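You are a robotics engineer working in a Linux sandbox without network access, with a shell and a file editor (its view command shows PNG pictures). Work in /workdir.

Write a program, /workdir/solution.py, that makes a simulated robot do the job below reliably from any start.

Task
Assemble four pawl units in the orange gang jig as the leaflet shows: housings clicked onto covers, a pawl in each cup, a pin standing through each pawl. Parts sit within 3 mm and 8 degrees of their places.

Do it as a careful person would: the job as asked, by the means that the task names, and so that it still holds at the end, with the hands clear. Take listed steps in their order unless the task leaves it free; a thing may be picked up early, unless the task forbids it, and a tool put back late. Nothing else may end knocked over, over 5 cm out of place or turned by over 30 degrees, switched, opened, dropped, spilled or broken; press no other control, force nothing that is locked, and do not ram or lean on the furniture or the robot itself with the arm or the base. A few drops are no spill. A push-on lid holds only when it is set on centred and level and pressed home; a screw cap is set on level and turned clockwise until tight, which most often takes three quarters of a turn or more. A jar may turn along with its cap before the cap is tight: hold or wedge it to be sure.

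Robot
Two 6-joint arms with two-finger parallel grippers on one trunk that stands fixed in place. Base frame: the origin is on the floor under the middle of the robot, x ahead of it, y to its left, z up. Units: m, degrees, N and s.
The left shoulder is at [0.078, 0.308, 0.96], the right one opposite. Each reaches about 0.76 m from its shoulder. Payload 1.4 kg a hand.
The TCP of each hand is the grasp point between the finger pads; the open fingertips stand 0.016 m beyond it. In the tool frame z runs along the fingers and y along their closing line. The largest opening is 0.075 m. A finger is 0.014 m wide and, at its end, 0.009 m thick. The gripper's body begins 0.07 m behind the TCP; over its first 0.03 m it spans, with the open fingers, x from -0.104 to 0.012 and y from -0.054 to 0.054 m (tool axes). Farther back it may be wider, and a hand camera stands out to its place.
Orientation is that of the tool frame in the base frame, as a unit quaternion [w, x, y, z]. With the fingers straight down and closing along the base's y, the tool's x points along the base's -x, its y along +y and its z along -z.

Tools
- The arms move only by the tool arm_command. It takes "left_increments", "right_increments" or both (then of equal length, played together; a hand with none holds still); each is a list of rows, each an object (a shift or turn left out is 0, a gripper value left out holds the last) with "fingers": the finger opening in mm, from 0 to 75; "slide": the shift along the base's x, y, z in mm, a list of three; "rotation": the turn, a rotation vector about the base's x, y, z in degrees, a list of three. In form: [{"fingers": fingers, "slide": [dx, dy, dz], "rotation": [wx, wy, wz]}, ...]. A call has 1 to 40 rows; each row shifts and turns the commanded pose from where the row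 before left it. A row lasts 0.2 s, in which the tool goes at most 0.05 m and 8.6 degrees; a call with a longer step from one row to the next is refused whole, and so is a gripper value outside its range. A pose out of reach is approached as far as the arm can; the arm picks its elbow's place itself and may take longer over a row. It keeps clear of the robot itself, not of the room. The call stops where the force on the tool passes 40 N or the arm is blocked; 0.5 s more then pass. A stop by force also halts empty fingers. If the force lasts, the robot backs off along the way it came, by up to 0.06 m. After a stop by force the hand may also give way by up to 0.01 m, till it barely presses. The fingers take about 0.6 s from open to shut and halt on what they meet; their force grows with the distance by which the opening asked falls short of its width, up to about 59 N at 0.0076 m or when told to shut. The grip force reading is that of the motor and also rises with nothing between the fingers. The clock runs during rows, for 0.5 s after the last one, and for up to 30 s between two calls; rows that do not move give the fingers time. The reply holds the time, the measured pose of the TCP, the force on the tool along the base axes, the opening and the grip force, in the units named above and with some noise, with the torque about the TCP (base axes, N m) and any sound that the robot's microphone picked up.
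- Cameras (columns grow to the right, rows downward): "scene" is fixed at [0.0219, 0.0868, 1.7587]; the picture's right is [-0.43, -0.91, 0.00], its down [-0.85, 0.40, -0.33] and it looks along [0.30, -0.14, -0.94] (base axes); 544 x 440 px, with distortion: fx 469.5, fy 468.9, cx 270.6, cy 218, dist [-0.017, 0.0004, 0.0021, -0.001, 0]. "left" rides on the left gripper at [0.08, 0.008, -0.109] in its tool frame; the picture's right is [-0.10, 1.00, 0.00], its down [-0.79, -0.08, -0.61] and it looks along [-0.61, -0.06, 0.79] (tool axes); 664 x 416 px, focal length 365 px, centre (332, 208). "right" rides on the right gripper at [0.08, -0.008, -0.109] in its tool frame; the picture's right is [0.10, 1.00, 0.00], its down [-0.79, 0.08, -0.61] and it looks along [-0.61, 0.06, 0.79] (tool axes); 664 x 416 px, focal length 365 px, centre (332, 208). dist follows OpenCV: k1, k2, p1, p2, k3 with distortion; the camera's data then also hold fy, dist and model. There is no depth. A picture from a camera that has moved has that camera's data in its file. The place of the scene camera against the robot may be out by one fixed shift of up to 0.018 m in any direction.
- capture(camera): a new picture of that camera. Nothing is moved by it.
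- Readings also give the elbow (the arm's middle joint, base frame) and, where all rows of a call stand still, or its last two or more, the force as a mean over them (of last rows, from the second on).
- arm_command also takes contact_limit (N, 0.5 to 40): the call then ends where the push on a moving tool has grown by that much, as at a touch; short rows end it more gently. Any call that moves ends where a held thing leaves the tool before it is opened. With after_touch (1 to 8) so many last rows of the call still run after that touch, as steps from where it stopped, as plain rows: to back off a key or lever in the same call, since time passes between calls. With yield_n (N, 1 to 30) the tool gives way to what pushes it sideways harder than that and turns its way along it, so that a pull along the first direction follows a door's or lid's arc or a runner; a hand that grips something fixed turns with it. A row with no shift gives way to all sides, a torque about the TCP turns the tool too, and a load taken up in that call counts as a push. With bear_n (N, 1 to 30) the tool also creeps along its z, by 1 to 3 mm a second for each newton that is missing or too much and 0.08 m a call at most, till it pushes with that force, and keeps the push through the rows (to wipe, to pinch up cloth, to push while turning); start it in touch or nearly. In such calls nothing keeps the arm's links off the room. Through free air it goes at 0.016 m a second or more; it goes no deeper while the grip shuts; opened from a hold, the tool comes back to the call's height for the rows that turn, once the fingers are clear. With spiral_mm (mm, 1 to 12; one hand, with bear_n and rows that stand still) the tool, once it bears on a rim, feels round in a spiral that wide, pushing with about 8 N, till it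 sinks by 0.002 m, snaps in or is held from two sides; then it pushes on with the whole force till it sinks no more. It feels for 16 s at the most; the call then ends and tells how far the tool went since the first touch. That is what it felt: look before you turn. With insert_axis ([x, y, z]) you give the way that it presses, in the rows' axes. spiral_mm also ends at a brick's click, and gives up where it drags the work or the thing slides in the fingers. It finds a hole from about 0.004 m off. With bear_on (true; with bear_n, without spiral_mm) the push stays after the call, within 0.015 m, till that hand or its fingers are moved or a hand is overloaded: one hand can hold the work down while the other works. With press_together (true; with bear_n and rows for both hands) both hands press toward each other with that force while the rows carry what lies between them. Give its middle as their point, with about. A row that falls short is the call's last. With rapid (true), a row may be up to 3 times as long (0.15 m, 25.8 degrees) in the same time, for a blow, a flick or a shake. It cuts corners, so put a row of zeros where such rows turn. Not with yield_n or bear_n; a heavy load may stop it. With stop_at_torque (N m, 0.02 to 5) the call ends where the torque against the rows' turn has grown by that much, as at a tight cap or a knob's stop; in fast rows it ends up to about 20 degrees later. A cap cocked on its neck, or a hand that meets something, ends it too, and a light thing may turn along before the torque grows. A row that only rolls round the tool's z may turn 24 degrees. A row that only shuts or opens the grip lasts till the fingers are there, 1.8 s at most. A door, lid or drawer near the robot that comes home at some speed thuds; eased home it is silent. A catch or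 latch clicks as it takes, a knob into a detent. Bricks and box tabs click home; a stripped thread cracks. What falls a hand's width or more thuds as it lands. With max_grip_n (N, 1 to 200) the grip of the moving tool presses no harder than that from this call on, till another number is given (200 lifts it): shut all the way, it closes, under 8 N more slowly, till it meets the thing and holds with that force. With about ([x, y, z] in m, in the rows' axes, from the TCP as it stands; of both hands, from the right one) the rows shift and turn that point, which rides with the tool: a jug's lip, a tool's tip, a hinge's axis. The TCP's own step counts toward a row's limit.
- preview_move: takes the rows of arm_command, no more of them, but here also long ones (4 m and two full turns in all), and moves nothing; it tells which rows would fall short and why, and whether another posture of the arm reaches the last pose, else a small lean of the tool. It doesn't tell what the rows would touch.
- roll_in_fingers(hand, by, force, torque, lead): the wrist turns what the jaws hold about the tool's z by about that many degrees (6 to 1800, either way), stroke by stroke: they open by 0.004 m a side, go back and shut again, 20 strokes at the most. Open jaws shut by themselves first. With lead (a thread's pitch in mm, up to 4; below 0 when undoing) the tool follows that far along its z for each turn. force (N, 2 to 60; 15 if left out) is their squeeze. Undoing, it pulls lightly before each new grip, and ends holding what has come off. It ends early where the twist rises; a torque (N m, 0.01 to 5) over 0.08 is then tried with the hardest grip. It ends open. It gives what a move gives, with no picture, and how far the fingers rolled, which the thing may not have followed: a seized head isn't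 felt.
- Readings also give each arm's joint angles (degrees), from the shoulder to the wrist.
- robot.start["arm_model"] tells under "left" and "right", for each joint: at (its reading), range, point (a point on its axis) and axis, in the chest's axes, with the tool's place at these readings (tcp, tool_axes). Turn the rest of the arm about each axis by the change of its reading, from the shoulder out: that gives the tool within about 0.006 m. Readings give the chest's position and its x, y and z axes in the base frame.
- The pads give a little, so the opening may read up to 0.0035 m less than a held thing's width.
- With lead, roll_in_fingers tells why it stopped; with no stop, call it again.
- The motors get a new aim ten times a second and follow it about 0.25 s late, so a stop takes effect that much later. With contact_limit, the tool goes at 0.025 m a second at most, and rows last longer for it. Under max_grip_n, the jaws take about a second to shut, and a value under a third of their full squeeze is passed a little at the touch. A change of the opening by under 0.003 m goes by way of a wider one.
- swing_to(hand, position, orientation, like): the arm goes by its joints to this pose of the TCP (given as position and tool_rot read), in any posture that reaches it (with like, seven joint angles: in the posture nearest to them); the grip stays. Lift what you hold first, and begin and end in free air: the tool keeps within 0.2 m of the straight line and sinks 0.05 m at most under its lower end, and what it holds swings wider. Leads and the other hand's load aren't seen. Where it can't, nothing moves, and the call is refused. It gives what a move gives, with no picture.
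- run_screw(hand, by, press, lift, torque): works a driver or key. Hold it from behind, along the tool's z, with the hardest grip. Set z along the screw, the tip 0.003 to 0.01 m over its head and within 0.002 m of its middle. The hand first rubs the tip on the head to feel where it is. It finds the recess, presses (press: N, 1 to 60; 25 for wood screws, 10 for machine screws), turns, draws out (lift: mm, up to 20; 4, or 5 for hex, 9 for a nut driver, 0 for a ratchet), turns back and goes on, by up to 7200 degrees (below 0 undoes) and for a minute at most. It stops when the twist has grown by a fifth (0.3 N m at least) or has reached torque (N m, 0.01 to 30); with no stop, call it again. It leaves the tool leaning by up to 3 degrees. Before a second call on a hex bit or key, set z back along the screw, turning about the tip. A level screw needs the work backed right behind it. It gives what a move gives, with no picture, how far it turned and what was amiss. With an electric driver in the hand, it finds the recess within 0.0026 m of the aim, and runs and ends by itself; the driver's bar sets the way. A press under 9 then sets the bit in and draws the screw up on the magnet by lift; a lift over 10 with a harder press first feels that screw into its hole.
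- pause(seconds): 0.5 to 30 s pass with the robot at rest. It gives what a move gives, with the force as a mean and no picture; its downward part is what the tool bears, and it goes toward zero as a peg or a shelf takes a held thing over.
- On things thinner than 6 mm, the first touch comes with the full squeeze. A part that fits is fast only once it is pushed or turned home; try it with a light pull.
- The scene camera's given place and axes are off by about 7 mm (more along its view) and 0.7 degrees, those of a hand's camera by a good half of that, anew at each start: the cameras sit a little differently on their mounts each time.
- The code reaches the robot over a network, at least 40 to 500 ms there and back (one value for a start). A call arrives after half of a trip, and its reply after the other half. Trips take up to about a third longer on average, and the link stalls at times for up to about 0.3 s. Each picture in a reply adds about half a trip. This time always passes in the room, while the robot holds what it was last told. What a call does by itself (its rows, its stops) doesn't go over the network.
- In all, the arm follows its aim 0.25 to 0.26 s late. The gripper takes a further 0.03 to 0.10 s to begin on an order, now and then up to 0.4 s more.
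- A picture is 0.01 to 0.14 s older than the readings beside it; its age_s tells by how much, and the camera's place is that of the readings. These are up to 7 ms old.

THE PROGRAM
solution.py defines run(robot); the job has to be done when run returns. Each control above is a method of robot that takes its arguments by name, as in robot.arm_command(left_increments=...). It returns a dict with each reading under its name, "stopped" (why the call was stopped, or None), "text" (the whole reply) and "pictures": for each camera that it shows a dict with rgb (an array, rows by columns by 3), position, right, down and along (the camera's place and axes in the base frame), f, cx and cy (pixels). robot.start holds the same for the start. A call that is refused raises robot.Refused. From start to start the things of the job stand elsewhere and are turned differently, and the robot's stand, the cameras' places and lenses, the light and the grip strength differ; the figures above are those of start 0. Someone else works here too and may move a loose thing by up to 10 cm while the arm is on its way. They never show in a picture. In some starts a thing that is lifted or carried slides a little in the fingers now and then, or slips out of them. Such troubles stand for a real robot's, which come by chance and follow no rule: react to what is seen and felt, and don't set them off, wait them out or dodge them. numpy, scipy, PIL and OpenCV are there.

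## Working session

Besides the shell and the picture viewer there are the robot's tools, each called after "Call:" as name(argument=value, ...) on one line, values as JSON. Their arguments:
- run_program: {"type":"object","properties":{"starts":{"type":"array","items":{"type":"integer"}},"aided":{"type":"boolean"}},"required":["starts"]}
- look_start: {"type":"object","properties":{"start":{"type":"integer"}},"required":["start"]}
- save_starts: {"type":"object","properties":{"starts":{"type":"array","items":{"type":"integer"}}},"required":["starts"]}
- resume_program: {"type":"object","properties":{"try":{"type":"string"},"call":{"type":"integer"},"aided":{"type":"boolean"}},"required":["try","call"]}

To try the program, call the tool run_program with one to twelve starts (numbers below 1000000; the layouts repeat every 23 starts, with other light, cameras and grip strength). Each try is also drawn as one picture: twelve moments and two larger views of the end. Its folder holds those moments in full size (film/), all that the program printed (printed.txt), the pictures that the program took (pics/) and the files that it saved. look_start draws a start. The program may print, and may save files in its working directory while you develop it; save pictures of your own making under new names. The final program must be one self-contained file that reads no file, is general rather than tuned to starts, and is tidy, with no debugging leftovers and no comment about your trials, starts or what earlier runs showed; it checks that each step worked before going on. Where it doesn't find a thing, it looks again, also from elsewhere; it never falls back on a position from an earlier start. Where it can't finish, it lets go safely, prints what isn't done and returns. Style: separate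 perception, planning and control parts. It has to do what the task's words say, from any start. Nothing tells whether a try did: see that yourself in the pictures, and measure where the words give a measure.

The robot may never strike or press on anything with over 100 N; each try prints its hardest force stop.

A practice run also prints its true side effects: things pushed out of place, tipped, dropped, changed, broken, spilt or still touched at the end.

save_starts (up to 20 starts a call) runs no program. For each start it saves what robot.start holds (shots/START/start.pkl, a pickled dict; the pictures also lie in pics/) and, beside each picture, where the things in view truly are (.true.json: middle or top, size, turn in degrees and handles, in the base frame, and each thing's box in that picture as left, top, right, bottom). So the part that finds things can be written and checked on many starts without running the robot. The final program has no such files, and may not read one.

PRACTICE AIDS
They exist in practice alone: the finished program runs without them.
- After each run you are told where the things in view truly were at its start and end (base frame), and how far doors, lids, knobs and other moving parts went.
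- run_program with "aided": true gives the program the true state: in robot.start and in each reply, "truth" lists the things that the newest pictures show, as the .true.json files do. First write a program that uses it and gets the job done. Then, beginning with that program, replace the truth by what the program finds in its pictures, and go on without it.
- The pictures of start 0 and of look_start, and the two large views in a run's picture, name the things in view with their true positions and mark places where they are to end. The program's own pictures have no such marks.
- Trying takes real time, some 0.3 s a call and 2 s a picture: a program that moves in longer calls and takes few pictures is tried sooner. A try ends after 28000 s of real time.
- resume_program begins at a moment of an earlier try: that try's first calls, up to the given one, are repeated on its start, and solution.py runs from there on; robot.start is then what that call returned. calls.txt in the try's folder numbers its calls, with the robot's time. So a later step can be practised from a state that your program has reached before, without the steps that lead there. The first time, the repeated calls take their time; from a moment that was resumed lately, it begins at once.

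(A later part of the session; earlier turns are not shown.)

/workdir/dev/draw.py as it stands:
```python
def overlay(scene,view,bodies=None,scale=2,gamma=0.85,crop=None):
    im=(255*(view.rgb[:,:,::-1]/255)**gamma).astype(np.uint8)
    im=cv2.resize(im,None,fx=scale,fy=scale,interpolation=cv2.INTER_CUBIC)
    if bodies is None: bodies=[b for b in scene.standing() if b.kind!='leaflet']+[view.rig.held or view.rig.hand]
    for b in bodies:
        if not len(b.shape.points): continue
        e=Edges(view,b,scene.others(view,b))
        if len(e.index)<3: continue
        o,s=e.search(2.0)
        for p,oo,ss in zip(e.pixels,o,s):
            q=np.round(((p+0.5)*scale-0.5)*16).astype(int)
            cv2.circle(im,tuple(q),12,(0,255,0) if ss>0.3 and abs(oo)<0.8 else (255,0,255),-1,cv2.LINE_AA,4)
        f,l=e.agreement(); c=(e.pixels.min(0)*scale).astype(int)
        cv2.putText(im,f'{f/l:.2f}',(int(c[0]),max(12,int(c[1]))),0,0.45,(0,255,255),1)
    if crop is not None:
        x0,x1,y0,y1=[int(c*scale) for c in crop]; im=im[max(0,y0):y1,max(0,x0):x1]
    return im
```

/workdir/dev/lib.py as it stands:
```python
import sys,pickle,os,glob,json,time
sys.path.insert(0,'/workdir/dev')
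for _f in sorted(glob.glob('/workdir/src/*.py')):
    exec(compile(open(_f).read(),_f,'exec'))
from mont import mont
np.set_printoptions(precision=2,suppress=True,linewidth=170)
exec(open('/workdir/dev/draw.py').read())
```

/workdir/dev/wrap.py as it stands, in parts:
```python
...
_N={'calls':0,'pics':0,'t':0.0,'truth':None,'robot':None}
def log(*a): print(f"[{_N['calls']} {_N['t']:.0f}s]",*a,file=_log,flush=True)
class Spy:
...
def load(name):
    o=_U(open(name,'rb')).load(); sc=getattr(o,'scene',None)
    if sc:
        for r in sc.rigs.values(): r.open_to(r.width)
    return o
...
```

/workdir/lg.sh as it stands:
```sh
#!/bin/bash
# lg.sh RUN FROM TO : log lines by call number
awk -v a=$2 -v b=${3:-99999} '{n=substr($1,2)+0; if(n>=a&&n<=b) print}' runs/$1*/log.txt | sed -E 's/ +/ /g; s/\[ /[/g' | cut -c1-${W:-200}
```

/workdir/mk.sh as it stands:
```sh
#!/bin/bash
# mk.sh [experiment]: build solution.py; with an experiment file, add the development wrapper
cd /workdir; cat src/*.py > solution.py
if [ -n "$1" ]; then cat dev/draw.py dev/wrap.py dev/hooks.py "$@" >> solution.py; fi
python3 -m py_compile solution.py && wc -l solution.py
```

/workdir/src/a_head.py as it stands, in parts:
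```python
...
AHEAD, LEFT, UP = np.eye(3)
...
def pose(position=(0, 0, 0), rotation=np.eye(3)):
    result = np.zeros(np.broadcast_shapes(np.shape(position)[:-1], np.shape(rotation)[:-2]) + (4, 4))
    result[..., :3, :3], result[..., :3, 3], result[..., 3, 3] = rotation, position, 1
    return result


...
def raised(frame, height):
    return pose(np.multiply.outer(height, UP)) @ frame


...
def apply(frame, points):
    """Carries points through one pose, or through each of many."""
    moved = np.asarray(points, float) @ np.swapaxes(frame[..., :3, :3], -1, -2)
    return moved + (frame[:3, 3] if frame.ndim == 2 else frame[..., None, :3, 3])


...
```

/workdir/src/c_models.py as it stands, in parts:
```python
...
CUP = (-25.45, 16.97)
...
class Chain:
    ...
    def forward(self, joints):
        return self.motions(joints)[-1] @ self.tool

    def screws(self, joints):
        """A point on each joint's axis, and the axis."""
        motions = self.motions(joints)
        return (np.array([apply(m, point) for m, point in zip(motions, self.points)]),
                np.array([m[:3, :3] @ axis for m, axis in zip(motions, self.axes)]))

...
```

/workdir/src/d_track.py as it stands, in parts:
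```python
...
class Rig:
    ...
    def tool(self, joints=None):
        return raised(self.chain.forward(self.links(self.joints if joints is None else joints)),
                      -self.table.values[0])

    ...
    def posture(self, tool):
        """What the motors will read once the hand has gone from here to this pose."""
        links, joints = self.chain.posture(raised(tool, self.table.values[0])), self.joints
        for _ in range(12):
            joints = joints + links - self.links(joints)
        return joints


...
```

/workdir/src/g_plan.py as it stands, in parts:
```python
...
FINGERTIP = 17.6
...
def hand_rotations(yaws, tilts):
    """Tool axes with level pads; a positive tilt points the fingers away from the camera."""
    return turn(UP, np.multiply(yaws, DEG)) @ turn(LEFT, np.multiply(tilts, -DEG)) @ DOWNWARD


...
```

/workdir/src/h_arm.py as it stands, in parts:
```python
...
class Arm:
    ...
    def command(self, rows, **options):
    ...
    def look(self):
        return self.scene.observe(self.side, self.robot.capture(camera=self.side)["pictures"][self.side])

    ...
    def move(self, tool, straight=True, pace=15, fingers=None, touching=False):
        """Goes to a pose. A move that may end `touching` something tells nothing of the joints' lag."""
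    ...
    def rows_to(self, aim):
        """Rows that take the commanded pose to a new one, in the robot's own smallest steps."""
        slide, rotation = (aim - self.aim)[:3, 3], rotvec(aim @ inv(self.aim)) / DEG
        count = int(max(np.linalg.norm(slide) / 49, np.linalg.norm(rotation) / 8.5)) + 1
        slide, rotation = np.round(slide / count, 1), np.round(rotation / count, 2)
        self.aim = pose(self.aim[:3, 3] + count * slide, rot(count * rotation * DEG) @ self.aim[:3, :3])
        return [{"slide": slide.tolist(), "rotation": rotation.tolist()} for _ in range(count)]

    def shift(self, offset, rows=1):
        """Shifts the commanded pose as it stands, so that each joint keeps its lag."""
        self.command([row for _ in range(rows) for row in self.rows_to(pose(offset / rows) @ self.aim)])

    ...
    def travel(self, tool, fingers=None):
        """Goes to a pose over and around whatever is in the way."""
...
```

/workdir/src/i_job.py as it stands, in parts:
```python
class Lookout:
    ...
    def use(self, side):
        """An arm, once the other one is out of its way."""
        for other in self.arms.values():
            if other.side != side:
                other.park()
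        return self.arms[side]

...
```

```bash
cd /workdir && ./lg.sh 018 0 | grep -v "] move" | cut -c1-160
```

```text
[314 0s] WIDTH 7
[317 522s] look left 0.5s shift [0.19 0.13] han0.69/753 hou0.80/686 hou0.87/468 hou0.44/411 jig0.80/1031 str0.77/204
[319 525s] look left 0.5s shift [0.33 0.2 ] han0.57/753 hou0.78/686 hou0.85/429 hou0.44/390 jig0.79/1085 str0.77/180
[319 525s] STEP [0.32 -1.68 8.52] ex [0. 0. 0.] F [-1.1, -0.3, 1.2] jl [-0.27 0.32 0.45 -0.52 -0.16 -0.09]
[320 527s] STEP [-0.2 -0.97 6.43] ex [0.34 0. 0.79] F [0.6, 0.4, 0.6] jl [-0.35 0.34 0.23 -0.29 -0.29 -0.14]
[321 528s] STEP [0.04 -0.97 6.25] ex [0.2 0.5 -0.34] F [-0.7, -0.3, 0.8] jl [-0.32 0.34 0.49 -0.56 -0.29 -0.23]
[322 529s] STEP [0.28 -0.83 6.43] ex [-0.07 0.85 -1.81] F [2.1, -0.9, 2.4] jl [-0.3 0.34 0.85 -0.97 -0.14 -0.2 ]
[323 530s] STEP [0.29 -0.74 6.21] ex [-0.16 1.15 -2.89] F [1.1, -1.5, 4.3] jl [-0.33 0.47 0.91 -1.05 -0.19 -0.23]
[324 530s] STEP [0.29 -0.75 6.3 ] ex [-0.15 1.15 -4.28] F [1.3, -2.5, 3.8] jl [-0.35 0.59 1.02 -1.29 -0.19 -0.25]
[325 531s] STEP [0.33 -0.79 6.12] ex [-0.2 1.2 -5.41] F [0.2, -1.5, 4.3] jl [-0.36 0.68 1.13 -1.49 -0.19 -0.26]
[326 532s] STEP [0.34 -0.8 5.94] ex [-0.2 1.2 -6.52] F [0.9, -1.9, 4.1] jl [-0.36 0.78 1.22 -1.68 -0.19 -0.26]
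[327 533s] STEP [0.4 -0.76 5.94] ex [-0.27 1.17 -7.82] F [1.5, -3.1, 4.7] jl [-0.32 0.9 1.33 -1.91 -0.19 -0.22]
[328 534s] STEP [0.34 -0.72 5.74] ex [-0.21 1.13 -8.93] F [1.6, -1.1, 6.2] jl [-0.33 1.02 1.39 -2.08 -0.19 -0.23]
[329 534s] look left 0.3s shift [0.6 0.15] han0.54/753 hou0.80/678 hou0.89/420 hou0.52/369 jig0.81/1089 str0.71/180
[329 534s] END [-0. -1.09 6.23]
[330 536s] WIDTH 12
[333 540s] look left 0.4s shift [0.49 0.3 ] han0.85/749 hou0.76/813 hou0.84/489 hou0.49/417 jig0.82/1067 str0.83/204
[335 543s] look left 0.3s shift [0.44 0.24] han0.75/749 hou0.63/725 hou0.87/417 hou0.48/309 jig0.83/1072 str0.77/171
[335 543s] STEP [0.29 -1.72 6.38] ex [0. 0. 0.] F [0.2, -0.3, 0.5] jl [0.11 0.51 -0.09 0.13 -0.18 -0.15]
[336 544s] STEP [0.28 -1.54 5.87] ex [-0.04 0.51 -0.79] F [1.0, -0.8, 2.8] jl [0.02 0.64 -0.09 0.18 -0.3 -0.21]
[337 545s] STEP [0.31 -1.56 5.69] ex [-0.18 1.22 -1.9 ] F [2.1, -1.6, 3.6] jl [0.01 0.61 0.23 -0.11 -0.3 -0.21]
[338 546s] STEP [0.25 -1.51 5.68] ex [-0.32 1.88 -3.2 ] F [1.7, -2.5, 3.9] jl [-0.05 0.61 0.55 -0.43 -0.3 -0.27]
[339 547s] STEP [0.19 -1.53 5.51] ex [-0.2 1.84 -4.33] F [1.4, -0.9, 3.6] jl [-0.07 0.99 0.2 -0.2 -0.29 -0.3 ]
[340 548s] STEP [0.21 -1.53 5.33] ex [-0.22 1.85 -5.44] F [1.8, -2.0, 5.1] jl [-0.05 1.09 0.3 -0.4 -0.29 -0.28]
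[341 549s] STEP [0.24 -1.55 5.33] ex [-0.25 1.86 -6.75] F [2.4, -1.4, 4.5] jl [0. 1.2 0.42 -0.63 -0.29 -0.22]
[342 550s] STEP [0.18 -1.67 5.32] ex [-0.16 1.94 -8.04] F [1.1, -2.1, 5.3] jl [0.01 1.47 0.27 -0.6 -0.23 -0.22]
[343 550s] look left 0.4s shift [1. 0.15] han0.75/749 hou0.63/725 hou0.86/414 hou0.55/315 jig0.82/1085 str0.74/171
[343 550s] END [0.36 -1.8 5.97]
[344 552s] WIDTH 16
[347 556s] look left 0.4s shift [0.22 0.1 ] han0.76/749 hou0.65/879 hou0.84/444 hou0.57/393 jig0.80/1099 str0.78/204
[349 558s] look left 0.5s shift [0.26 0.1 ] han0.69/749 hou0.55/735 hou0.82/390 hou0.55/270 jig0.83/1106 str0.75/174
[349 558s] STEP [-0.85 -1.45 6.67] ex [0. 0. 0.] F [1.8, -2.2, 0.7] jl [-0.3 0.28 0.23 -0.19 -0.19 -0.03]
[350 560s] STEP [-0.71 -1.22 6.56] ex [0.28 0.48 -1.19] F [-1.1, 0.6, 1.8] jl [-0.42 0.38 0.34 -0.37 -0.36 -0.16]
[351 561s] STEP [-0.27 -0.78 6.73] ex [0.24 0.62 -2.66] F [1.8, -2.0, 2.5] jl [-0.38 0.53 0.45 -0.58 -0.25 -0.12]
[352 562s] STEP [-0.28 -0.68 6.53] ex [0.24 0.52 -3.76] F [-2.0, -0.5, 2.2] jl [-0.37 0.64 0.51 -0.76 -0.25 -0.11]
[353 563s] STEP [-0.16 -0.78 6.36] ex [0.13 0.62 -4.89] F [0.0, -1.4, 3.5] jl [-0.38 0.71 0.66 -0.97 -0.25 -0.11]
[354 564s] STEP [-0.05 -0.66 6.38] ex [0.04 0.47 -6.21] F [0.6, -2.3, 4.7] jl [-0.33 0.98 0.54 -0.97 -0.19 -0.1 ]
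[355 565s] STEP [-0.04 -0.67 6.19] ex [0.03 0.47 -7.32] F [0.9, -2.0, 4.2] jl [-0.33 1.08 0.63 -1.16 -0.19 -0.1 ]
[356 566s] STEP [0.09 -0.82 5.73] ex [-0.1 0.62 -8.16] F [0.1, -1.5, 5.4] jl [-0.4 1.12 0.75 -1.33 -0.2 -0.17]
[357 566s] look left 0.3s shift [0.95 0.24] han0.65/749 hou0.53/723 hou0.84/387 hou0.61/258 jig0.84/1089 str0.74/171
[357 566s] END [-0.5 -1.08 6.45]
[358 568s] WIDTH 22
[361 572s] look left 0.4s shift [0.33 0.12] han0.86/752 hou0.73/933 hou0.86/405 hou0.64/282 jig0.82/1087 str0.76/213
[363 574s] look left 0.4s shift [0.54 0.12] han0.82/752 hou0.61/830 hou0.82/363 hou0.65/180 jig0.83/1094 str0.75/186
[363 574s] STEP [0.38 -0.02 6.51] ex [0. 0. 0.] F [-2.1, 1.3, 0.0] jl [-0.09 0.23 0.21 -0.07 -0.17 -0.06]
[364 576s] STEP [0.64 0. 5.68] ex [-0.44 -0.01 -0.47] F [-0.3, -0.5, 0.2] jl [-0.08 0.22 0.34 -0.14 -0.28 -0.05]
[365 577s] STEP [-0.05 0.56 4.07] ex [-0.06 -0.57 -0.16] F [0.2, -0.9, 0.6] jl [-0.08 0.34 0.06 0.02 -0.28 -0.05]
[366 578s] STEP [0.16 0.36 3.51] ex [-0.26 -0.67 -0.9 ] F [0.1, 0.7, 0.3] jl [-0.09 0.39 0.14 -0.11 -0.28 -0.06]
[367 579s] STEP [0.14 0.35 2.62] ex [-0.35 -0.87 -1.31] F [0.2, 0.4, 0.9] jl [-0.08 0.44 0.14 -0.17 -0.28 -0.05]
[368 580s] STEP [-0.29 0.66 0.74] ex [-0.02 -1.37 -0.73] F [-1.3, 0.0, 0.2] jl [-0.13 0.52 -0.15 0.05 -0.28 -0.1 ]
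[369 580s] STEP [-0.44 0.8 0.53] ex [0.24 -1.81 -1.82] F [-0.8, 0.4, 0.8] jl [-0.1 0.73 -0.25 -0.06 -0.28 -0.07]
[370 581s] STEP [-0.62 0.82 -1.03] ex [0.59 -2.22 -1.56] F [-1.6, 1.3, 0.9] jl [-0.06 0.72 -0.33 -0.08 -0.23 -0.03]
[371 582s] STEP [-0.54 0.67 -1.13] ex [0.81 -2.47 -2.76] F [-0.9, 0.8, 2.1] jl [-0.02 0.91 -0.37 -0.22 -0.23 -0.1 ]
[372 583s] STEP [-0.54 0.66 -1.03] ex [0.81 -2.46 -4.16] F [-0.6, 0.3, 1.9] jl [-0.02 1.03 -0.26 -0.46 -0.23 -0.1 ]
[373 584s] STEP [-0.54 0.66 -1.22] ex [0.8 -2.47 -5.27] F [-0.1, 0.5, 2.4] jl [0. 1.14 -0.17 -0.65 -0.23 -0.08]
[374 585s] STEP [-0.49 0.62 -1.22] ex [0.76 -2.42 -6.57] F [-1.4, 1.4, 2.1] jl [-0.03 1.25 -0.05 -0.88 -0.23 -0.11]
[375 586s] STEP [-0.19 0.4 -1.12] ex [0.46 -2.21 -7.97] F [-1.7, 1.7, 4.3] jl [-0.1 1.31 0.18 -1.17 -0.23 -0.07]
[376 587s] STEP [-0.22 0.44 -1.12] ex [0.49 -2.25 -9.27] F [-0.3, 1.1, 3.2] jl [-0.06 1.44 0.26 -1.38 -0.23 -0.03]
[377 587s] look left 0.4s shift [0.26 0.07] han0.82/752 hou0.41/668 hou0.81/318 hou0.75/102 jig0.84/1065 str0.71/168
[377 587s] END [-0.45 0.53 -0.98]
```

```bash
cd /workdir && cat > dev/x6.py <<'E'
def probe(arm,h,axis,d,R):
    rig=arm.rig; tip=np.array([0,0,FINGERTIP]); ax=R@np.array(axis,float)
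    target=lambda:h.pose@pose(np.array((0,0,34.35))-ax*(11.22+d),R)@pose((0,0,-FINGERTIP))
    arm.move(raised(target(),16),pace=10)
    arm.move(raised(target(),5),pace=7)
    lag0=(arm.aim-rig.tool())[:3,3]; tr=[]
    for k in range(20):
        miss=apply(target(),tip)-apply(rig.tool(),tip)
        ex=(arm.aim-rig.tool())[:3,3]-lag0; tr.append((d+miss@ax,-miss[2],ex[2]))
        if ex[2]<-6: break
        arm.shift(np.r_[np.clip(0.5*miss[:2],-1,1)*(ex[2]>-2.5),-2.2])
    arm.look(); miss=apply(target(),tip)-apply(rig.tool(),tip)
    log('END',axis,d,'d',round(d+miss@ax,2),'depth',round(miss[2],2),' '.join('%.1f/%.1f/%.0f'%t for t in tr))
    arm.move(raised(target(),16),pace=10)
def run(robot):
    Spy(robot); J=load('/workdir/runs/015_start12/ck314.pkl'); _N['calls']=314
    arm=J.lookout.use('left'); h=J.units[3]['housing']; R=hand_rotations(45,0)
    try:
        arm.travel(h.pose@pose((0,0,75),R),0); arm.look()
        for axis,ds in (((-1,0,0),(5,8,11,14,18,22,26,30,35)),((1,0,0),(5,7,9,11)),((0,1,0),(1,3,4.5,6,7.5,9,11))):
            for d in ds: probe(arm,h,axis,d,R)
    except Exception: traceback.print_exc()
E
./mk.sh dev/x6.py
```

```text
2112 solution.py
```

Call:
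resume_program(try="015_start12", call=314)

```text
start 12: the program ran to its end; ended at 841 s after 294 calls; force stops 0; side effects: none; picture: runs/019_start12/film.png
truly, at the start (base frame, m): small cover middle [0.363, -0.201, 0.75], turned -173.0 degrees; hub pawl middle [0.595, 0.254, 0.761], turned -90.0 degrees; small cover middle [0.663, -0.314, 0.75], turned 24.0 degrees; hub pawl middle [0.596, 0.21, 0.761], turned -50.0 degrees; small cover middle [0.462, -0.239, 0.75], turned -11.0 degrees; hub pawl middle [0.597, 0.168, 0.761], turned -10.0 degrees; small cover middle [0.455, -0.392, 0.75], turned -174.0 degrees; hub pawl middle [0.597, 0.125, 0.761], turned 30.0 degrees; small housing middle [0.332, 0.184, 0.757], turned -105.0 degrees; small housing middle [0.457, 0.145, 0.757], turned 163.0 degrees; small housing middle [0.562, 0.389, 0.757], turned -74.0 degrees; small housing middle [0.391, 0.355, 0.757], turned -82.0 degrees
truly, at the end (base frame, m): small cover middle [0.5, -0.081, 0.767], turned -1.0 degrees; hub pawl middle [0.595, 0.254, 0.761], turned -90.0 degrees; small cover middle [0.5, 0.02, 0.767], turned 1.0 degrees; hub pawl middle [0.596, 0.21, 0.761], turned -50.0 degrees; small cover middle [0.396, -0.08, 0.767], turned 0.0 degrees; hub pawl middle [0.597, 0.168, 0.761], turned -10.0 degrees; small cover middle [0.396, 0.019, 0.767], turned 0.0 degrees; small housing middle [0.391, -0.08, 0.794], turned 0.0 degrees; small housing middle [0.39, 0.019, 0.794], turned -1.0 degrees; small housing middle [0.495, -0.08, 0.794], turned 0.0 degrees; small housing middle [0.495, 0.02, 0.795], turned 0.0 degrees; leaflet middle [0.788, -0.006, 0.873], turned -78.0 degrees
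```

```bash
cd /workdir && W=330 ./lg.sh 019 0 | grep  "END\|TEXT"
```

```text
[324 531s] END (-1, 0, 0) 5 d 4.98 depth 0.38 5.1/4.1/0 5.4/-0.4/2 5.2/-0.5/0 5.0/-0.7/-2 5.1/-0.7/-4 5.1/-0.9/-6
[338 546s] END (-1, 0, 0) 8 d 7.48 depth 12.46 7.9/2.6/0 7.7/-0.2/1 7.9/-3.2/1 7.9/-4.3/0 7.8/-7.1/1 7.8/-9.4/1 7.8/-10.7/0 8.0/-12.3/-0 8.0/-12.4/-3 8.2/-12.8/-4 8.1/-13.0/-6
[352 562s] END (-1, 0, 0) 11 d 11.26 depth 12.46 11.2/2.8/0 11.3/2.2/-2 11.3/-0.0/-2 10.7/-2.3/-1 11.4/-4.2/-2 11.5/-5.1/-3 11.4/-8.1/-2 11.5/-11.1/-2 11.4/-12.2/-3 11.4/-12.5/-4 11.3/-12.6/-7
[368 579s] END (-1, 0, 0) 14 d 13.77 depth 12.39 15.3/6.0/0 15.3/2.7/1 15.3/1.3/0 15.4/-0.6/0 15.4/-2.7/-0 15.4/-4.0/-1 15.5/-7.4/0 14.4/-9.0/-0 14.3/-12.0/0 14.0/-12.7/-1 14.0/-12.7/-3 13.9/-12.9/-5 13.9/-13.0/-7
[384 596s] END (-1, 0, 0) 18 d 16.85 depth 12.58 18.6/5.7/0 17.7/2.7/1 17.5/0.2/1 17.5/-1.7/1 17.7/-3.7/1 17.5/-5.8/0 17.4/-8.1/1 17.6/-11.0/1 17.6/-12.2/0 17.6/-12.4/-2 17.6/-12.7/-4 17.6/-12.9/-6 17.6/-13.0/-8
[399 612s] END (-1, 0, 0) 22 d 22.0 depth 12.53 21.8/3.1/0 21.9/0.7/0 21.8/-2.5/1 21.7/-3.3/-0 21.8/-4.8/-1 21.9/-6.9/-1 21.9/-9.2/-1 22.1/-10.9/-1 22.2/-12.1/-2 22.1/-12.6/-4 22.1/-13.0/-6 22.1/-12.9/-8
[413 628s] END (-1, 0, 0) 26 d 25.02 depth 12.41 26.6/2.9/0 26.4/0.7/0 25.2/-0.9/-1 25.1/-2.3/-1 25.0/-4.7/-1 25.2/-5.7/-2 25.2/-8.2/-2 25.1/-11.4/-1 25.4/-12.2/-3 25.4/-12.4/-5 25.4/-12.7/-6
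[429 645s] END (-1, 0, 0) 30 d 30.34 depth 12.59 29.5/5.6/0 29.9/2.8/1 30.0/0.9/0 30.2/-1.6/1 30.3/-3.5/0 30.2/-5.6/0 30.4/-7.9/0 30.4/-9.2/-1 30.4/-11.3/-1 30.5/-12.4/-2 30.5/-12.6/-4 30.7/-12.8/-6 30.7/-13.0/-8
[453 670s] END (-1, 0, 0) 35 d 34.52 depth 30.43 36.0/6.4/0 35.2/3.6/1 34.8/0.7/1 34.6/-1.1/1 34.5/-2.7/0 34.2/-5.6/1 34.2/-8.6/2 34.2/-9.6/1 34.2/-12.4/1 34.1/-13.9/1 34.2/-16.6/1 34.1/-18.2/0 34.9/-21.2/1 35.0/-23.7/2 34.8/-24.7/0 34.9/-27.9/1 34.8/-29.0/0 34.9/-30.1/-1 35.1/-30.0/-3 35.1/-30.4/-5
[464 684s] END (1, 0, 0) 5 d 5.61 depth 0.52 5.2/6.3/0 5.2/4.3/-0 5.2/2.5/-1 5.2/-0.6/0 5.2/-0.7/-2 5.2/-1.0/-4 5.0/-1.1/-6 4.4/-1.2/-8
[480 701s] END (1, 0, 0) 7 d 7.3 depth 12.56 7.4/7.1/0 7.7/2.6/2 7.5/0.7/2 7.7/-2.9/3 7.6/-3.6/2 7.5/-6.4/3 7.7/-7.9/2 7.4/-10.9/3 7.4/-12.3/2 7.4/-12.5/-0 7.4/-12.7/-2 7.4/-12.8/-4 7.5/-12.8/-6
[502 723s] END (1, 0, 0) 9 d 9.73 depth 26.62 8.6/4.4/0 8.6/1.1/1 8.1/-0.7/1 7.5/-3.6/1 7.6/-4.5/0 7.8/-5.8/-1 7.7/-8.3/-1 8.6/-11.4/0 8.5/-13.1/-0 9.2/-15.7/0 9.3/-18.4/1 9.3/-20.1/0 9.4/-21.8/-0 9.5/-24.1/-0 9.3/-26.8/0 9.3/-26.8/-2 9.3/-27.0/-4 9.4/-27.1/-6 9.2/-26.9/-8
[523 745s] END (1, 0, 0) 11 d 11.13 depth 26.55 11.6/3.4/0 11.6/1.0/0 11.1/-0.9/-0 10.9/-2.8/-0 10.9/-5.5/0 10.9/-7.9/0 11.0/-10.1/0 11.0/-11.4/-1 11.0/-13.2/-1 10.6/-16.7/0 10.7/-17.8/-1 10.4/-21.1/0 10.6/-24.1/1 10.7/-24.4/-1 10.6/-26.5/-1 10.9/-26.5/-3 10.9/-26.6/-5 10.9/-26.8/-7
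[533 758s] END (0, 1, 0) 1 d 1.11 depth 0.42 1.1/6.0/0 0.6/3.4/0 0.4/1.1/1 0.7/-0.3/-0 0.9/-0.4/-2 1.0/-0.6/-4 1.0/-0.7/-6
[542 768s] END (0, 1, 0) 3 d 3.06 depth 0.41 2.0/3.8/0 2.5/1.4/0 2.5/-0.3/-0 2.7/-0.4/-2 3.0/-0.7/-4 3.0/-0.8/-6
[552 779s] END (0, 1, 0) 4.5 d 5.26 depth 0.47 5.2/5.7/0 4.2/3.1/0 4.9/1.2/0 4.9/-0.3/-1 4.9/-0.5/-3 4.9/-0.6/-5 5.0/-0.6/-7
[562 790s] END (0, 1, 0) 6 d 6.65 depth 0.47 6.2/4.9/0 5.7/0.9/2 6.5/-0.4/1 6.5/-0.7/-1 6.5/-0.7/-3 6.6/-0.8/-5 6.6/-1.0/-7
[571 800s] END (0, 1, 0) 7.5 d 8.46 depth 0.46 8.0/4.3/0 7.8/2.6/-0 7.8/0.1/-0 8.0/-0.2/-2 8.2/-0.5/-4 8.2/-0.6/-6
[586 816s] END (0, 1, 0) 9 d 9.89 depth 12.56 9.4/4.8/0 9.3/2.5/0 9.3/0.1/0 9.5/-1.9/0 8.7/-4.7/1 9.1/-5.8/-0 9.4/-7.7/-1 9.2/-11.1/0 9.4/-12.1/-1 9.5/-12.2/-3 9.6/-12.4/-5 9.8/-12.8/-7
[607 837s] END (0, 1, 0) 11 d 10.82 depth 26.5 10.8/4.1/0 11.3/2.2/-0 11.1/0.1/-0 10.3/-3.3/1 10.9/-5.4/1 11.1/-6.8/-0 11.0/-9.4/0 11.3/-11.4/0 10.9/-13.7/0 11.5/-15.1/-1 10.9/-17.4/-0 10.0/-19.5/-1 10.1/-22.0/-0 9.8/-25.4/1 10.3/-26.2/-0 10.5/-26.2/-3 10.4/-26.7/-4 10.5/-26.8/-6
```

```bash
cd /workdir && python3 - <<'E'
import json,glob
for s in range(23):
    t=json.load(open(glob.glob(f'shots/{s}/pics/*scene*.true.json')[0]))['things']
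    allt={}
    for f in glob.glob(f'shots/{s}/pics/*.true.json'):
        for x in json.load(open(f))['things']:
            if 'pawl' in x['name']: allt[tuple(x['centre'])]=x
    print(s,[(round(x['centre'][0]*1000),round(x['centre'][1]*1000),round(x['centre'][2]*1000-740),x['tilt']) for x in sorted(allt.values(),key=lambda x:x['centre'][1])])
E
ls tmp/*.pkl runs/008_start24 runs/008_start25; tail -30 tmp/w9.py; cat tmp/w8.py | tail -30
```

```text
0 [(527, 117, 15, 108), (545, 145, 13, 108), (546, 210, 21, 0), (533, 246, 13, 0)]
1 [(612, 216, 12, 110), (597, 268, 21, 0), (596, 311, 21, 0), (606, 349, 15, 44)]
2 [(486, 132, 13, 0), (497, 168, 21, 0), (496, 210, 21, 0), (495, 254, 21, 0)]
3 [(484, 273, 17, 46), (497, 318, 21, 0), (496, 360, 21, 0), (495, 404, 21, 0)]
4 [(548, 262, 13, 0), (547, 318, 21, 0), (533, 374, 16, 90), (559, 405, 13, 0)]
5 [(583, 171, 16, 31), (582, 212, 13, 0), (596, 260, 21, 0), (583, 296, 13, 0)]
6 [(560, 162, 12, 110), (559, 228, 13, 108), (546, 260, 21, 0), (545, 304, 21, 0)]
7 [(547, 175, 21, 0), (533, 220, 17, 38), (546, 260, 21, 0), (558, 299, 15, 35)]
8 [(547, 125, 21, 0)]
9 [(547, 163, 13, 0), (547, 218, 21, 0), (546, 260, 21, 0), (557, 297, 13, 0)]
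10 [(556, 160, 12, 110), (535, 215, 13, 0), (535, 264, 18, 34), (557, 298, 13, 0)]
11 [(497, 225, 21, 0), (497, 268, 21, 0), (488, 324, 16, 90), (495, 354, 21, 0)]
12 [(597, 125, 21, 0), (597, 168, 21, 0), (596, 210, 21, 0), (595, 254, 21, 0)]
13 [(501, 113, 15, 49), (497, 168, 21, 0), (496, 210, 21, 0)]
14 [(557, 156, 13, 109), (547, 218, 21, 0), (546, 260, 21, 0), (557, 305, 13, 0)]
15 [(555, 216, 15, 45), (547, 268, 21, 0), (546, 310, 21, 0), (531, 353, 13, 0)]
16 [(558, 118, 13, 0), (557, 174, 13, 0), (546, 211, 21, 0), (545, 254, 21, 0)]
17 [(546, 212, 13, 0), (547, 268, 21, 0), (546, 310, 21, 0), (530, 342, 13, 108)]
18 [(547, 275, 21, 0), (559, 333, 13, 108), (546, 360, 21, 0), (545, 393, 17, 35)]
19 [(548, 211, 13, 0), (547, 268, 21, 0), (531, 298, 12, 110), (556, 346, 13, 0)]
20 [(612, 170, 12, 110), (597, 218, 21, 0), (596, 260, 21, 0), (605, 297, 15, 43)]
21 [(545, 162, 13, 0), (547, 218, 21, 0), (546, 260, 21, 0), (545, 304, 21, 0)]
22 [(481, 109, 15, 107), (497, 168, 21, 0), (496, 210, 21, 0), (482, 252, 13, 0)]
tmp/cal1.pkl
tmp/leaf.pkl
tmp/poses0.pkl
tmp/poses1.pkl
tmp/sc.pkl

runs/008_start24:
calls.txt
film
film.png
log.txt
ov
pics
printed.txt
solution.py
state.pkl

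runs/008_start25:
log.txt
ov
pics
printed.txt
solution.py
exec(open('/workdir/dev/lib.py').read())
def truth(s):
    T={}
    for f in glob.glob(f'/workdir/shots/{s}/pics/*.true.json'):
        for t in json.load(open(f))['things']: T[t['name'],tuple(t['centre'])]=t
    return list(T.values())
if __name__=='__main__':
  for s in range(23):
    T=truth(s); print(s,collections.Counter(t['name'].split()[-1] for t in T).most_common(),[(t['tilt'],t['foot_top_z'][0]) for t in T if 'pawl' in t['name']])
  print([t for t in truth(4) if 'leaf' in t['name']])
import json,cv2,numpy as np
ims=[]
for s in (0,1,2,5,9,12,15,18):
    c=json.load(open(f'shots/{s}/pics/000_scene.json')); im=cv2.imread(f'shots/{s}/pics/000_scene.png')
    t=json.load(open(f'shots/{s}/pics/000_scene.true.json'))['things']
    xs=np.arange(1.1,0,-0.004); ys=np.arange(1.0,-0.8,-0.004)
    P=np.stack([*np.meshgrid(xs,ys,indexing='ij'),np.full((len(xs),len(ys)),0.74)],-1)-c['position']
    q=P@np.array([c['right'],c['down'],c['along']]).T
    u=(q[...,0]/q[...,2]*c.get('fx',c['f'])+c['cx']).astype('f4'); v=(q[...,1]/q[...,2]*c.get('fy',c['f'])+c['cy']).astype('f4')
    o=cv2.remap(im,u,v,1)
    for y in np.arange(-0.7,1,0.1): cv2.line(o,(int((1-y)/0.004),0),(int((1-y)/0.004),400),(0,255,255) if abs(round(y*10))%5==0 else (90,90,90),1)
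    for x in np.arange(0,1.1,0.1): cv2.line(o,(0,int((1.1-x)/0.004)),(500,int((1.1-x)/0.004)),(0,255,255) if abs(round(x*10))%5==0 else (90,90,90),1)
    pins=[k['centre'] for k in t if 'pin' in k['name']]
    cv2.putText(o,f'{s} {pins[0] if pins else ""}',(3,14),0,0.5,(255,255,255),1)
    ims.append(o)
cv2.imwrite('tmp/m.jpg',np.vstack([np.hstack(ims[i*4:i*4+4]) for i in range(2)]))
```

```bash
cd /workdir && W=230 ./lg.sh 015 132 320 | grep -v "] look\|z0.*yaw\|creep" | grep -B2 -A2 "TEXT\|DOWN" | grep -v "^--"; grep -h "heard" runs/01[3-9]*/log.txt | sed 's/.*heard/heard/' | sort | uniq -c
```

```text
[156 314s] move l [385.3 21.9 88.3] by 21.5 err [0.72 -1.15 0.26] rot [-0.43 -0.25 -0.2 ] F [1.7, -2.7, 0.1] w 21.4
[168 326s] move l [385.3 21.8 68.7] by 18.6 err [-0.06 -0.44 2.75] rot [-0.13 0.07 -0.12] F [1.8, -0.6, 2.4] w 21.4
[169 326s] DOWN [0.03 0.2 1.22] yaw 0.0 tilt 0.2
[170 329s] TEXT None | left joints allow a turn about the tool's z of: [90.0, -150.0] / heard: snap
[173 334s] move l [385. 22.2 114. ] by 45.0 err [-0.38 0.29 -0.96] rot [-0.01 0.01 -0.02] F [-0.6, -0.6, 0.3] w 31.4
[174 334s] SEATED housing 3 [0.26 0.09 0.19] yaw -0.0 tilt 0.1
[190 362s] move l [384.7 -79.2 88.2] by 20.6 err [-0.51 0.98 -3.37] rot [0.46 0.13 0.11] F [-2.5, 2.1, 0.4] w 22.1
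[209 381s] move l [384.7 -79.2 68.8] by 17.9 err [0.5 -0.24 2.44] rot [0.14 0.03 0.21] F [1.6, -0.1, 2.1] w 22.1
[210 381s] DOWN [0.36 -0.19 1.01] yaw 0.1 tilt 0.1
[211 384s] TEXT None | left joints allow a turn about the tool's z of: [60.0, -10.0] / heard: snap
[214 389s] move l [385.2 -80.7 114.8] by 45.0 err [0.36 -0.34 2.89] rot [0.06 0.04 0.04] F [0.8, -0.6, 0.1] w 32.1
[215 389s] SEATED housing 2 [0.23 -0.2 0.02] yaw 0.2 tilt 0.0
[225 411s] move l [489.1 21.6 112.3] by 353.9 err [-2.42 0.61 -3.13] rot [0.24 0.28 0.07] F [-1.4, 0.8, -0.5] w 21.3
[227 413s] move l [489.2 21.6 89.3] by 20.8 err [-0.09 0.58 0.27] rot [0.27 0.32 -0.08] F [3.8, -1.6, 0.9] w 21.3
[243 429s] TEXT None | left joints allow a turn about the tool's z of: [50.0, -10.0] / heard: snap
[243 429s] move l [489.2 21.5 69.8] by 17.4 err [0.02 -0.43 1.16] rot [0.19 0.33 -0.1 ] F [1.4, -0.1, -0.8] w 21.3
[244 429s] DOWN [0.28 -0.35 0.27] yaw -0.1 tilt 0.3
[246 434s] move l [489.4 20.8 114.6] by 45.0 err [0.75 -0.98 0.73] rot [0. -0. -0.01] F [-0.1, 0.5, -0.6] w 31.5
[247 434s] SEATED housing 1 [0.31 -0.33 0.11] yaw -0.1 tilt 0.1
[265 470s] move l [481.3 -78.6 89.6] by 19.4 err [0.3 1.32 1.39] rot [0.35 0.03 -0.17] F [0.7, -1.5, 0.1] w 21.9
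[308 511s] move l [481.4 -78.6 70.1] by 20.1 err [-0.21 0.62 2.36] rot [-0.05 -0.13 -0.04] F [-2.8, 2.8, 1.2] w 21.9
[309 511s] DOWN [0.08 -0.3 1.2 ] yaw -0.1 tilt 0.2
[310 513s] TEXT None | left joints allow a turn about the tool's z of: [160.0, -70.0] / heard: snap
[313 519s] move l [481.6 -77.8 112.4] by 45.0 err [0.58 -0.47 1.67] rot [-0.05 -0.1 -0.13] F [5.6, -5.2, 0.1] w 32.2
[314 519s] SEATED housing 0 [-0.04 -0.26 0.34] yaw -0.4 tilt 0.1
      5 heard: snap
```

```bash
cd /workdir && cat > dev/x6.py <<'E'
def nudge(arm,point,side,down):
    ch=arm.rig.chain; q=ch.posture(pose(down*UP)@arm.aim); pts,ax=ch.screws(q); p=apply(ch.forward(q),point)
    q[3:5]+=np.linalg.solve(np.cross(ax[3:5],p-pts[3:5])[:,:2].T,side)
    arm.command(arm.rows_to(ch.forward(q)))
def run(robot):
    Spy(robot); J=load('/workdir/runs/015_start12/ck314.pkl'); _N['calls']=314
    arm=J.lookout.use('left'); rig=arm.rig; rng=np.random.default_rng(0); tip=np.array([0,0,25.])
    try:
      for st,yaw,tilt in ((3,100,0),(0,45,16)):
        h=J.units[st]['housing']; T=h.pose@pose((*CUP,75),hand_rotations(yaw,tilt))
        arm.travel(raised(T,20),7); arm.look(); arm.move(T,pace=7); arm.look()
        for k in range(8):
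            goal=apply(T,tip)+np.r_[rng.uniform(-1.5,1.5,2),0]; tr=[]
            for n in range(14):
                m=goal-apply(rig.tool(),tip); tr.append(m)
                if np.linalg.norm(m[:2])<0.25: break
                nudge(arm,tip,np.clip(0.7*m[:2]+0.2*np.sign(m[:2])*(abs(m[:2])>0.15),-0.8,0.8),0)
            p=apply(rig.tool(),tip); arm.look()
            log('END',n,' '.join('%.1f,%.1f'%tuple(t[:2]) for t in tr),'dz %.1f'%(tr[-1][2]-tr[0][2]),'seen',apply(rig.tool(),tip)-p)
        tr=[]
        for n in range(14):
            m=goal-apply(rig.tool(),tip); tr.append(m)
            nudge(arm,tip,np.clip(0.7*m[:2],-0.8,0.8),-1.5)
        p=apply(rig.tool(),tip); arm.look()
        log('END sink',' '.join('%.1f,%.1f,%.1f'%tuple(t) for t in tr),'seen',apply(rig.tool(),tip)-p)
    except Exception: traceback.print_exc()
E
./mk.sh dev/x6.py
```

```text
2116 solution.py
```

Call:
resume_program(try="015_start12", call=314)

```text
start 12: the program ran to its end; ended at 515 s after 0 calls; force stops 0; side effects: none; picture: runs/020_start12/film.png
truly, at the start (base frame, m): small cover middle [0.363, -0.201, 0.75], turned -173.0 degrees; hub pawl middle [0.595, 0.254, 0.761], turned -90.0 degrees; small cover middle [0.663, -0.314, 0.75], turned 24.0 degrees; hub pawl middle [0.596, 0.21, 0.761], turned -50.0 degrees; small cover middle [0.462, -0.239, 0.75], turned -11.0 degrees; hub pawl middle [0.597, 0.168, 0.761], turned -10.0 degrees; small cover middle [0.455, -0.392, 0.75], turned -174.0 degrees; hub pawl middle [0.597, 0.125, 0.761], turned 30.0 degrees; small housing middle [0.332, 0.184, 0.757], turned -105.0 degrees; small housing middle [0.457, 0.145, 0.757], turned 163.0 degrees; small housing middle [0.562, 0.389, 0.757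], turned -74.0 degrees; small housing middle [0.391, 0.355, 0.757], turned -82.0 degrees
truly, at the end (base frame, m): small cover middle [0.5, -0.081, 0.767], turned -1.0 degrees; hub pawl middle [0.595, 0.254, 0.761], turned -90.0 degrees; pivot pin middle [0.595, -0.184, 0.76], turned -90.0 degrees; small cover middle [0.5, 0.02, 0.767], turned 1.0 degrees; hub pawl middle [0.596, 0.21, 0.761], turned -50.0 degrees; pivot pin middle [0.595, -0.228, 0.76], turned -90.0 degrees; small cover middle [0.396, -0.08, 0.767], turned 0.0 degrees; hub pawl middle [0.597, 0.168, 0.761], turned -10.0 degrees; pivot pin middle [0.595, -0.272, 0.76], turned -90.0 degrees; hub pawl middle [0.597, 0.125, 0.761], turned 30.0 degrees; pivot pin middle [0.595, -0.316, 0.76], turned -90.0 degrees; small housing middle [0.391, -0.08, 0.794], turned 0.0 degrees; small housing middle [0.495, -0.08, 0.794], turned 0.0 degrees; small housing middle [0.495, 0.02, 0.795], turned 0.0 degrees; leaflet middle [0.788, -0.006, 0.873], turned -78.0 degrees
Traceback (most recent call last):
  File "solution.py", line 2101, in run
    arm.travel(raised(T,20),7); arm.look(); arm.move(T,pace=7); arm.look()
    ~~~~~~~~~~^^^^^^^^^^^^^^^^
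  File "solution.py", line 1734, in travel
    raise Trouble("no clear way was found")
<run_path>.Trouble: no clear way was found
```

```bash
cd /workdir && W=330 ./lg.sh 020 0 | grep  "END\|TEXT"
```

```text
(no output)
```

```bash
cd /workdir && sed -i 's/((3,100,0),(0,45,16))/((3,45,0),(1,-45,16))/' dev/x6.py && ./mk.sh dev/x6.py
```

```text
2116 solution.py
```

Call:
resume_program(try="015_start12", call=314)

```text
start 12: the program ran to its end; ended at 731 s after 220 calls; force stops 0; side effects: none; picture: runs/021_start12/film.png
truly, at the start (base frame, m): small cover middle [0.363, -0.201, 0.75], turned -173.0 degrees; hub pawl middle [0.595, 0.254, 0.761], turned -90.0 degrees; small cover middle [0.663, -0.314, 0.75], turned 24.0 degrees; hub pawl middle [0.596, 0.21, 0.761], turned -50.0 degrees; small cover middle [0.462, -0.239, 0.75], turned -11.0 degrees; hub pawl middle [0.597, 0.168, 0.761], turned -10.0 degrees; small cover middle [0.455, -0.392, 0.75], turned -174.0 degrees; hub pawl middle [0.597, 0.125, 0.761], turned 30.0 degrees; small housing middle [0.332, 0.184, 0.757], turned -105.0 degrees; small housing middle [0.457, 0.145, 0.757], turned 163.0 degrees; small housing middle [0.562, 0.389, 0.757], turned -74.0 degrees; small housing middle [0.391, 0.355, 0.757], turned -82.0 degrees
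truly, at the end (base frame, m): small cover middle [0.5, -0.081, 0.767], turned -1.0 degrees; hub pawl middle [0.595, 0.254, 0.761], turned -90.0 degrees; small cover middle [0.5, 0.02, 0.767], turned 1.0 degrees; hub pawl middle [0.596, 0.21, 0.761], turned -50.0 degrees; small cover middle [0.396, -0.08, 0.767], turned 0.0 degrees; hub pawl middle [0.597, 0.168, 0.761], turned -10.0 degrees; small cover middle [0.396, 0.02, 0.767], turned 1.0 degrees; hub pawl middle [0.597, 0.125, 0.761], turned 30.0 degrees; small housing middle [0.391, -0.08, 0.794], turned 0.0 degrees; small housing middle [0.391, 0.02, 0.794], turned 0.0 degrees; small housing middle [0.495, -0.08, 0.794], turned 0.0 degrees; small housing middle [0.495, 0.02, 0.795], turned 0.0 degrees; leaflet middle [0.788, -0.006, 0.873], turned -78.0 degrees
```

```bash
cd /workdir && W=330 ./lg.sh 021 0 | grep  "END\|TEXT"
```

```text
[327 533s] END 8 1.2,0.3 2.2,-0.2 1.9,-0.2 -0.5,1.6 -0.4,0.6 -0.1,0.3 -0.2,0.2 -0.2,0.3 0.0,0.2 dz 2.3 seen [0.3 -0.03 -0.01]
[342 546s] END 13 -2.1,-0.6 -0.8,-1.4 0.2,-0.7 0.2,-0.7 0.3,-0.9 0.4,0.3 0.3,0.3 0.3,0.3 -0.4,-0.4 -0.3,-0.1 -0.3,-0.1 -0.3,-0.1 0.7,0.1 0.7,0.0 dz 1.2 seen [0.53 -0.43 0.29]
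[357 560s] END 13 2.6,3.2 2.4,2.6 1.5,1.8 -0.5,1.8 -0.7,1.9 -0.1,0.3 -0.1,0.4 -0.2,0.4 0.5,-0.2 0.6,-0.3 0.2,-0.6 0.1,-0.5 -0.0,-0.4 -1.1,0.5 dz 0.1 seen [0.46 0.29 -0.17]
[362 565s] END 4 -2.2,-0.3 -1.4,-0.0 0.1,-1.0 1.1,-0.6 -0.0,0.2 dz 0.5 seen [0.27 -0.22 -0.11]
[373 575s] END 10 -0.5,1.0 -0.1,0.8 -0.1,0.7 0.1,0.6 0.4,-0.7 0.8,-0.8 0.6,-0.6 -0.4,-0.1 -0.4,-0.1 0.4,0.2 0.1,0.1 dz 0.6 seen [0.09 -0.39 0.1 ]
[388 589s] END 13 0.9,-2.3 0.4,-2.3 -1.0,-1.3 -0.3,-0.3 -0.4,-0.3 0.4,0.5 0.2,0.4 0.5,0.3 0.1,-0.3 0.3,-0.4 0.6,-0.6 0.3,-0.4 -0.4,-0.0 -0.4,-0.0 dz 0.6 seen [0.36 0.05 0.07]
[403 603s] END 13 -0.7,0.1 0.1,0.5 0.0,0.5 -0.2,0.7 -0.3,0.8 -0.5,-0.0 1.0,-1.5 0.0,-0.4 0.0,-0.4 0.0,-0.4 0.7,0.2 -0.0,0.5 -0.5,1.0 -0.5,0.1 dz -1.0 seen [0.28 0.12 0.06]
[417 616s] END 13 0.0,-0.3 0.5,-0.6 0.5,-0.4 -0.5,0.7 -0.6,0.6 -0.7,0.6 0.5,-0.5 0.5,-0.5 -0.6,0.5 0.6,-0.2 0.6,-0.3 -1.3,1.1 -1.4,1.1 0.1,0.1 dz -1.8 seen [0.27 0.1 -0.05]
[432 629s] END sink -0.2,0.0,3.5 -0.0,-0.2,3.8 0.5,-0.5,4.9 0.2,-0.1,5.3 -0.4,0.3,6.6 -0.4,0.1,7.7 -0.4,0.2,9.7 0.5,-0.5,11.6 0.1,-0.0,12.2 -0.2,0.2,13.0 0.2,-0.2,15.8 -0.4,0.4,18.5 -0.5,0.5,19.2 0.8,-0.4,21.2 seen [0.12 0.02 -0.3 ]
[447 649s] END 9 2.0,0.9 2.2,0.6 1.0,0.4 0.6,-0.5 -1.2,0.1 0.2,-0.3 0.7,-0.5 0.8,-0.5 -0.1,-0.4 0.0,-0.1 dz 5.0 seen [0.35 0.14 -0.14]
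[462 663s] END 13 -2.0,-0.6 -1.7,0.3 0.1,0.3 0.6,-0.2 -0.0,0.3 -0.2,0.5 -0.1,0.5 0.2,-1.1 0.1,-1.1 -0.7,-0.7 0.4,-0.2 -0.6,0.9 -0.5,0.8 0.1,0.3 dz -0.9 seen [0.44 0.05 0.08]
[477 677s] END 13 -0.5,-1.0 -0.4,-1.1 -0.6,0.2 -0.5,0.2 1.0,-0.9 1.1,-0.9 0.4,0.2 -0.1,0.5 1.2,-0.2 0.4,0.7 -1.0,0.5 -0.8,0.4 -0.9,0.4 1.5,-1.1 dz 1.7 seen [0.43 -0.12 0.37]
[492 691s] END 13 3.0,0.6 1.8,-0.2 1.2,0.1 0.6,0.8 -0.9,0.7 1.5,-0.6 0.7,-0.5 -1.6,1.0 0.4,-0.3 0.2,-1.0 -0.1,-0.5 -0.5,0.5 -0.7,0.5 -0.7,0.5 dz -1.9 seen [-0.45 -0.11 0.62]
[507 705s] END 13 1.1,-1.2 -0.2,-0.6 -0.2,-0.6 0.4,0.6 -0.6,1.1 -0.3,0.9 0.5,-0.4 0.4,-0.8 -0.5,-0.1 1.0,-0.9 0.9,-0.9 0.2,0.5 0.1,0.6 -1.2,0.7 dz -0.5 seen [0.33 -0.23 0.49]
[512 710s] END 4 -0.7,2.5 0.7,1.5 0.3,0.5 0.6,0.4 0.1,-0.2 dz -1.1 seen [0.29 -0.37 0.19]
[515 713s] END 2 -1.2,-0.8 -0.8,-0.9 -0.2,0.1 dz 0.1 seen [0.41 -0. 0.15]
[519 717s] END 3 -0.6,-0.7 -0.3,-1.3 0.2,-0.3 -0.0,-0.2 dz 0.3 seen [0.47 -0.5 0.83]
[534 730s] END sink -0.5,0.3,2.5 -0.6,0.2,2.7 -0.8,0.3,2.7 -0.0,1.1,4.4 1.0,0.2,5.8 1.2,0.2,7.4 -0.1,0.1,9.9 -0.2,0.2,11.1 1.2,-1.0,14.3 1.4,-1.1,15.0 -1.0,0.7,16.9 0.0,0.0,17.9 -0.1,0.0,18.0 -0.4,0.3,19.8 seen [0.67 -0.35 0.2 ]
```

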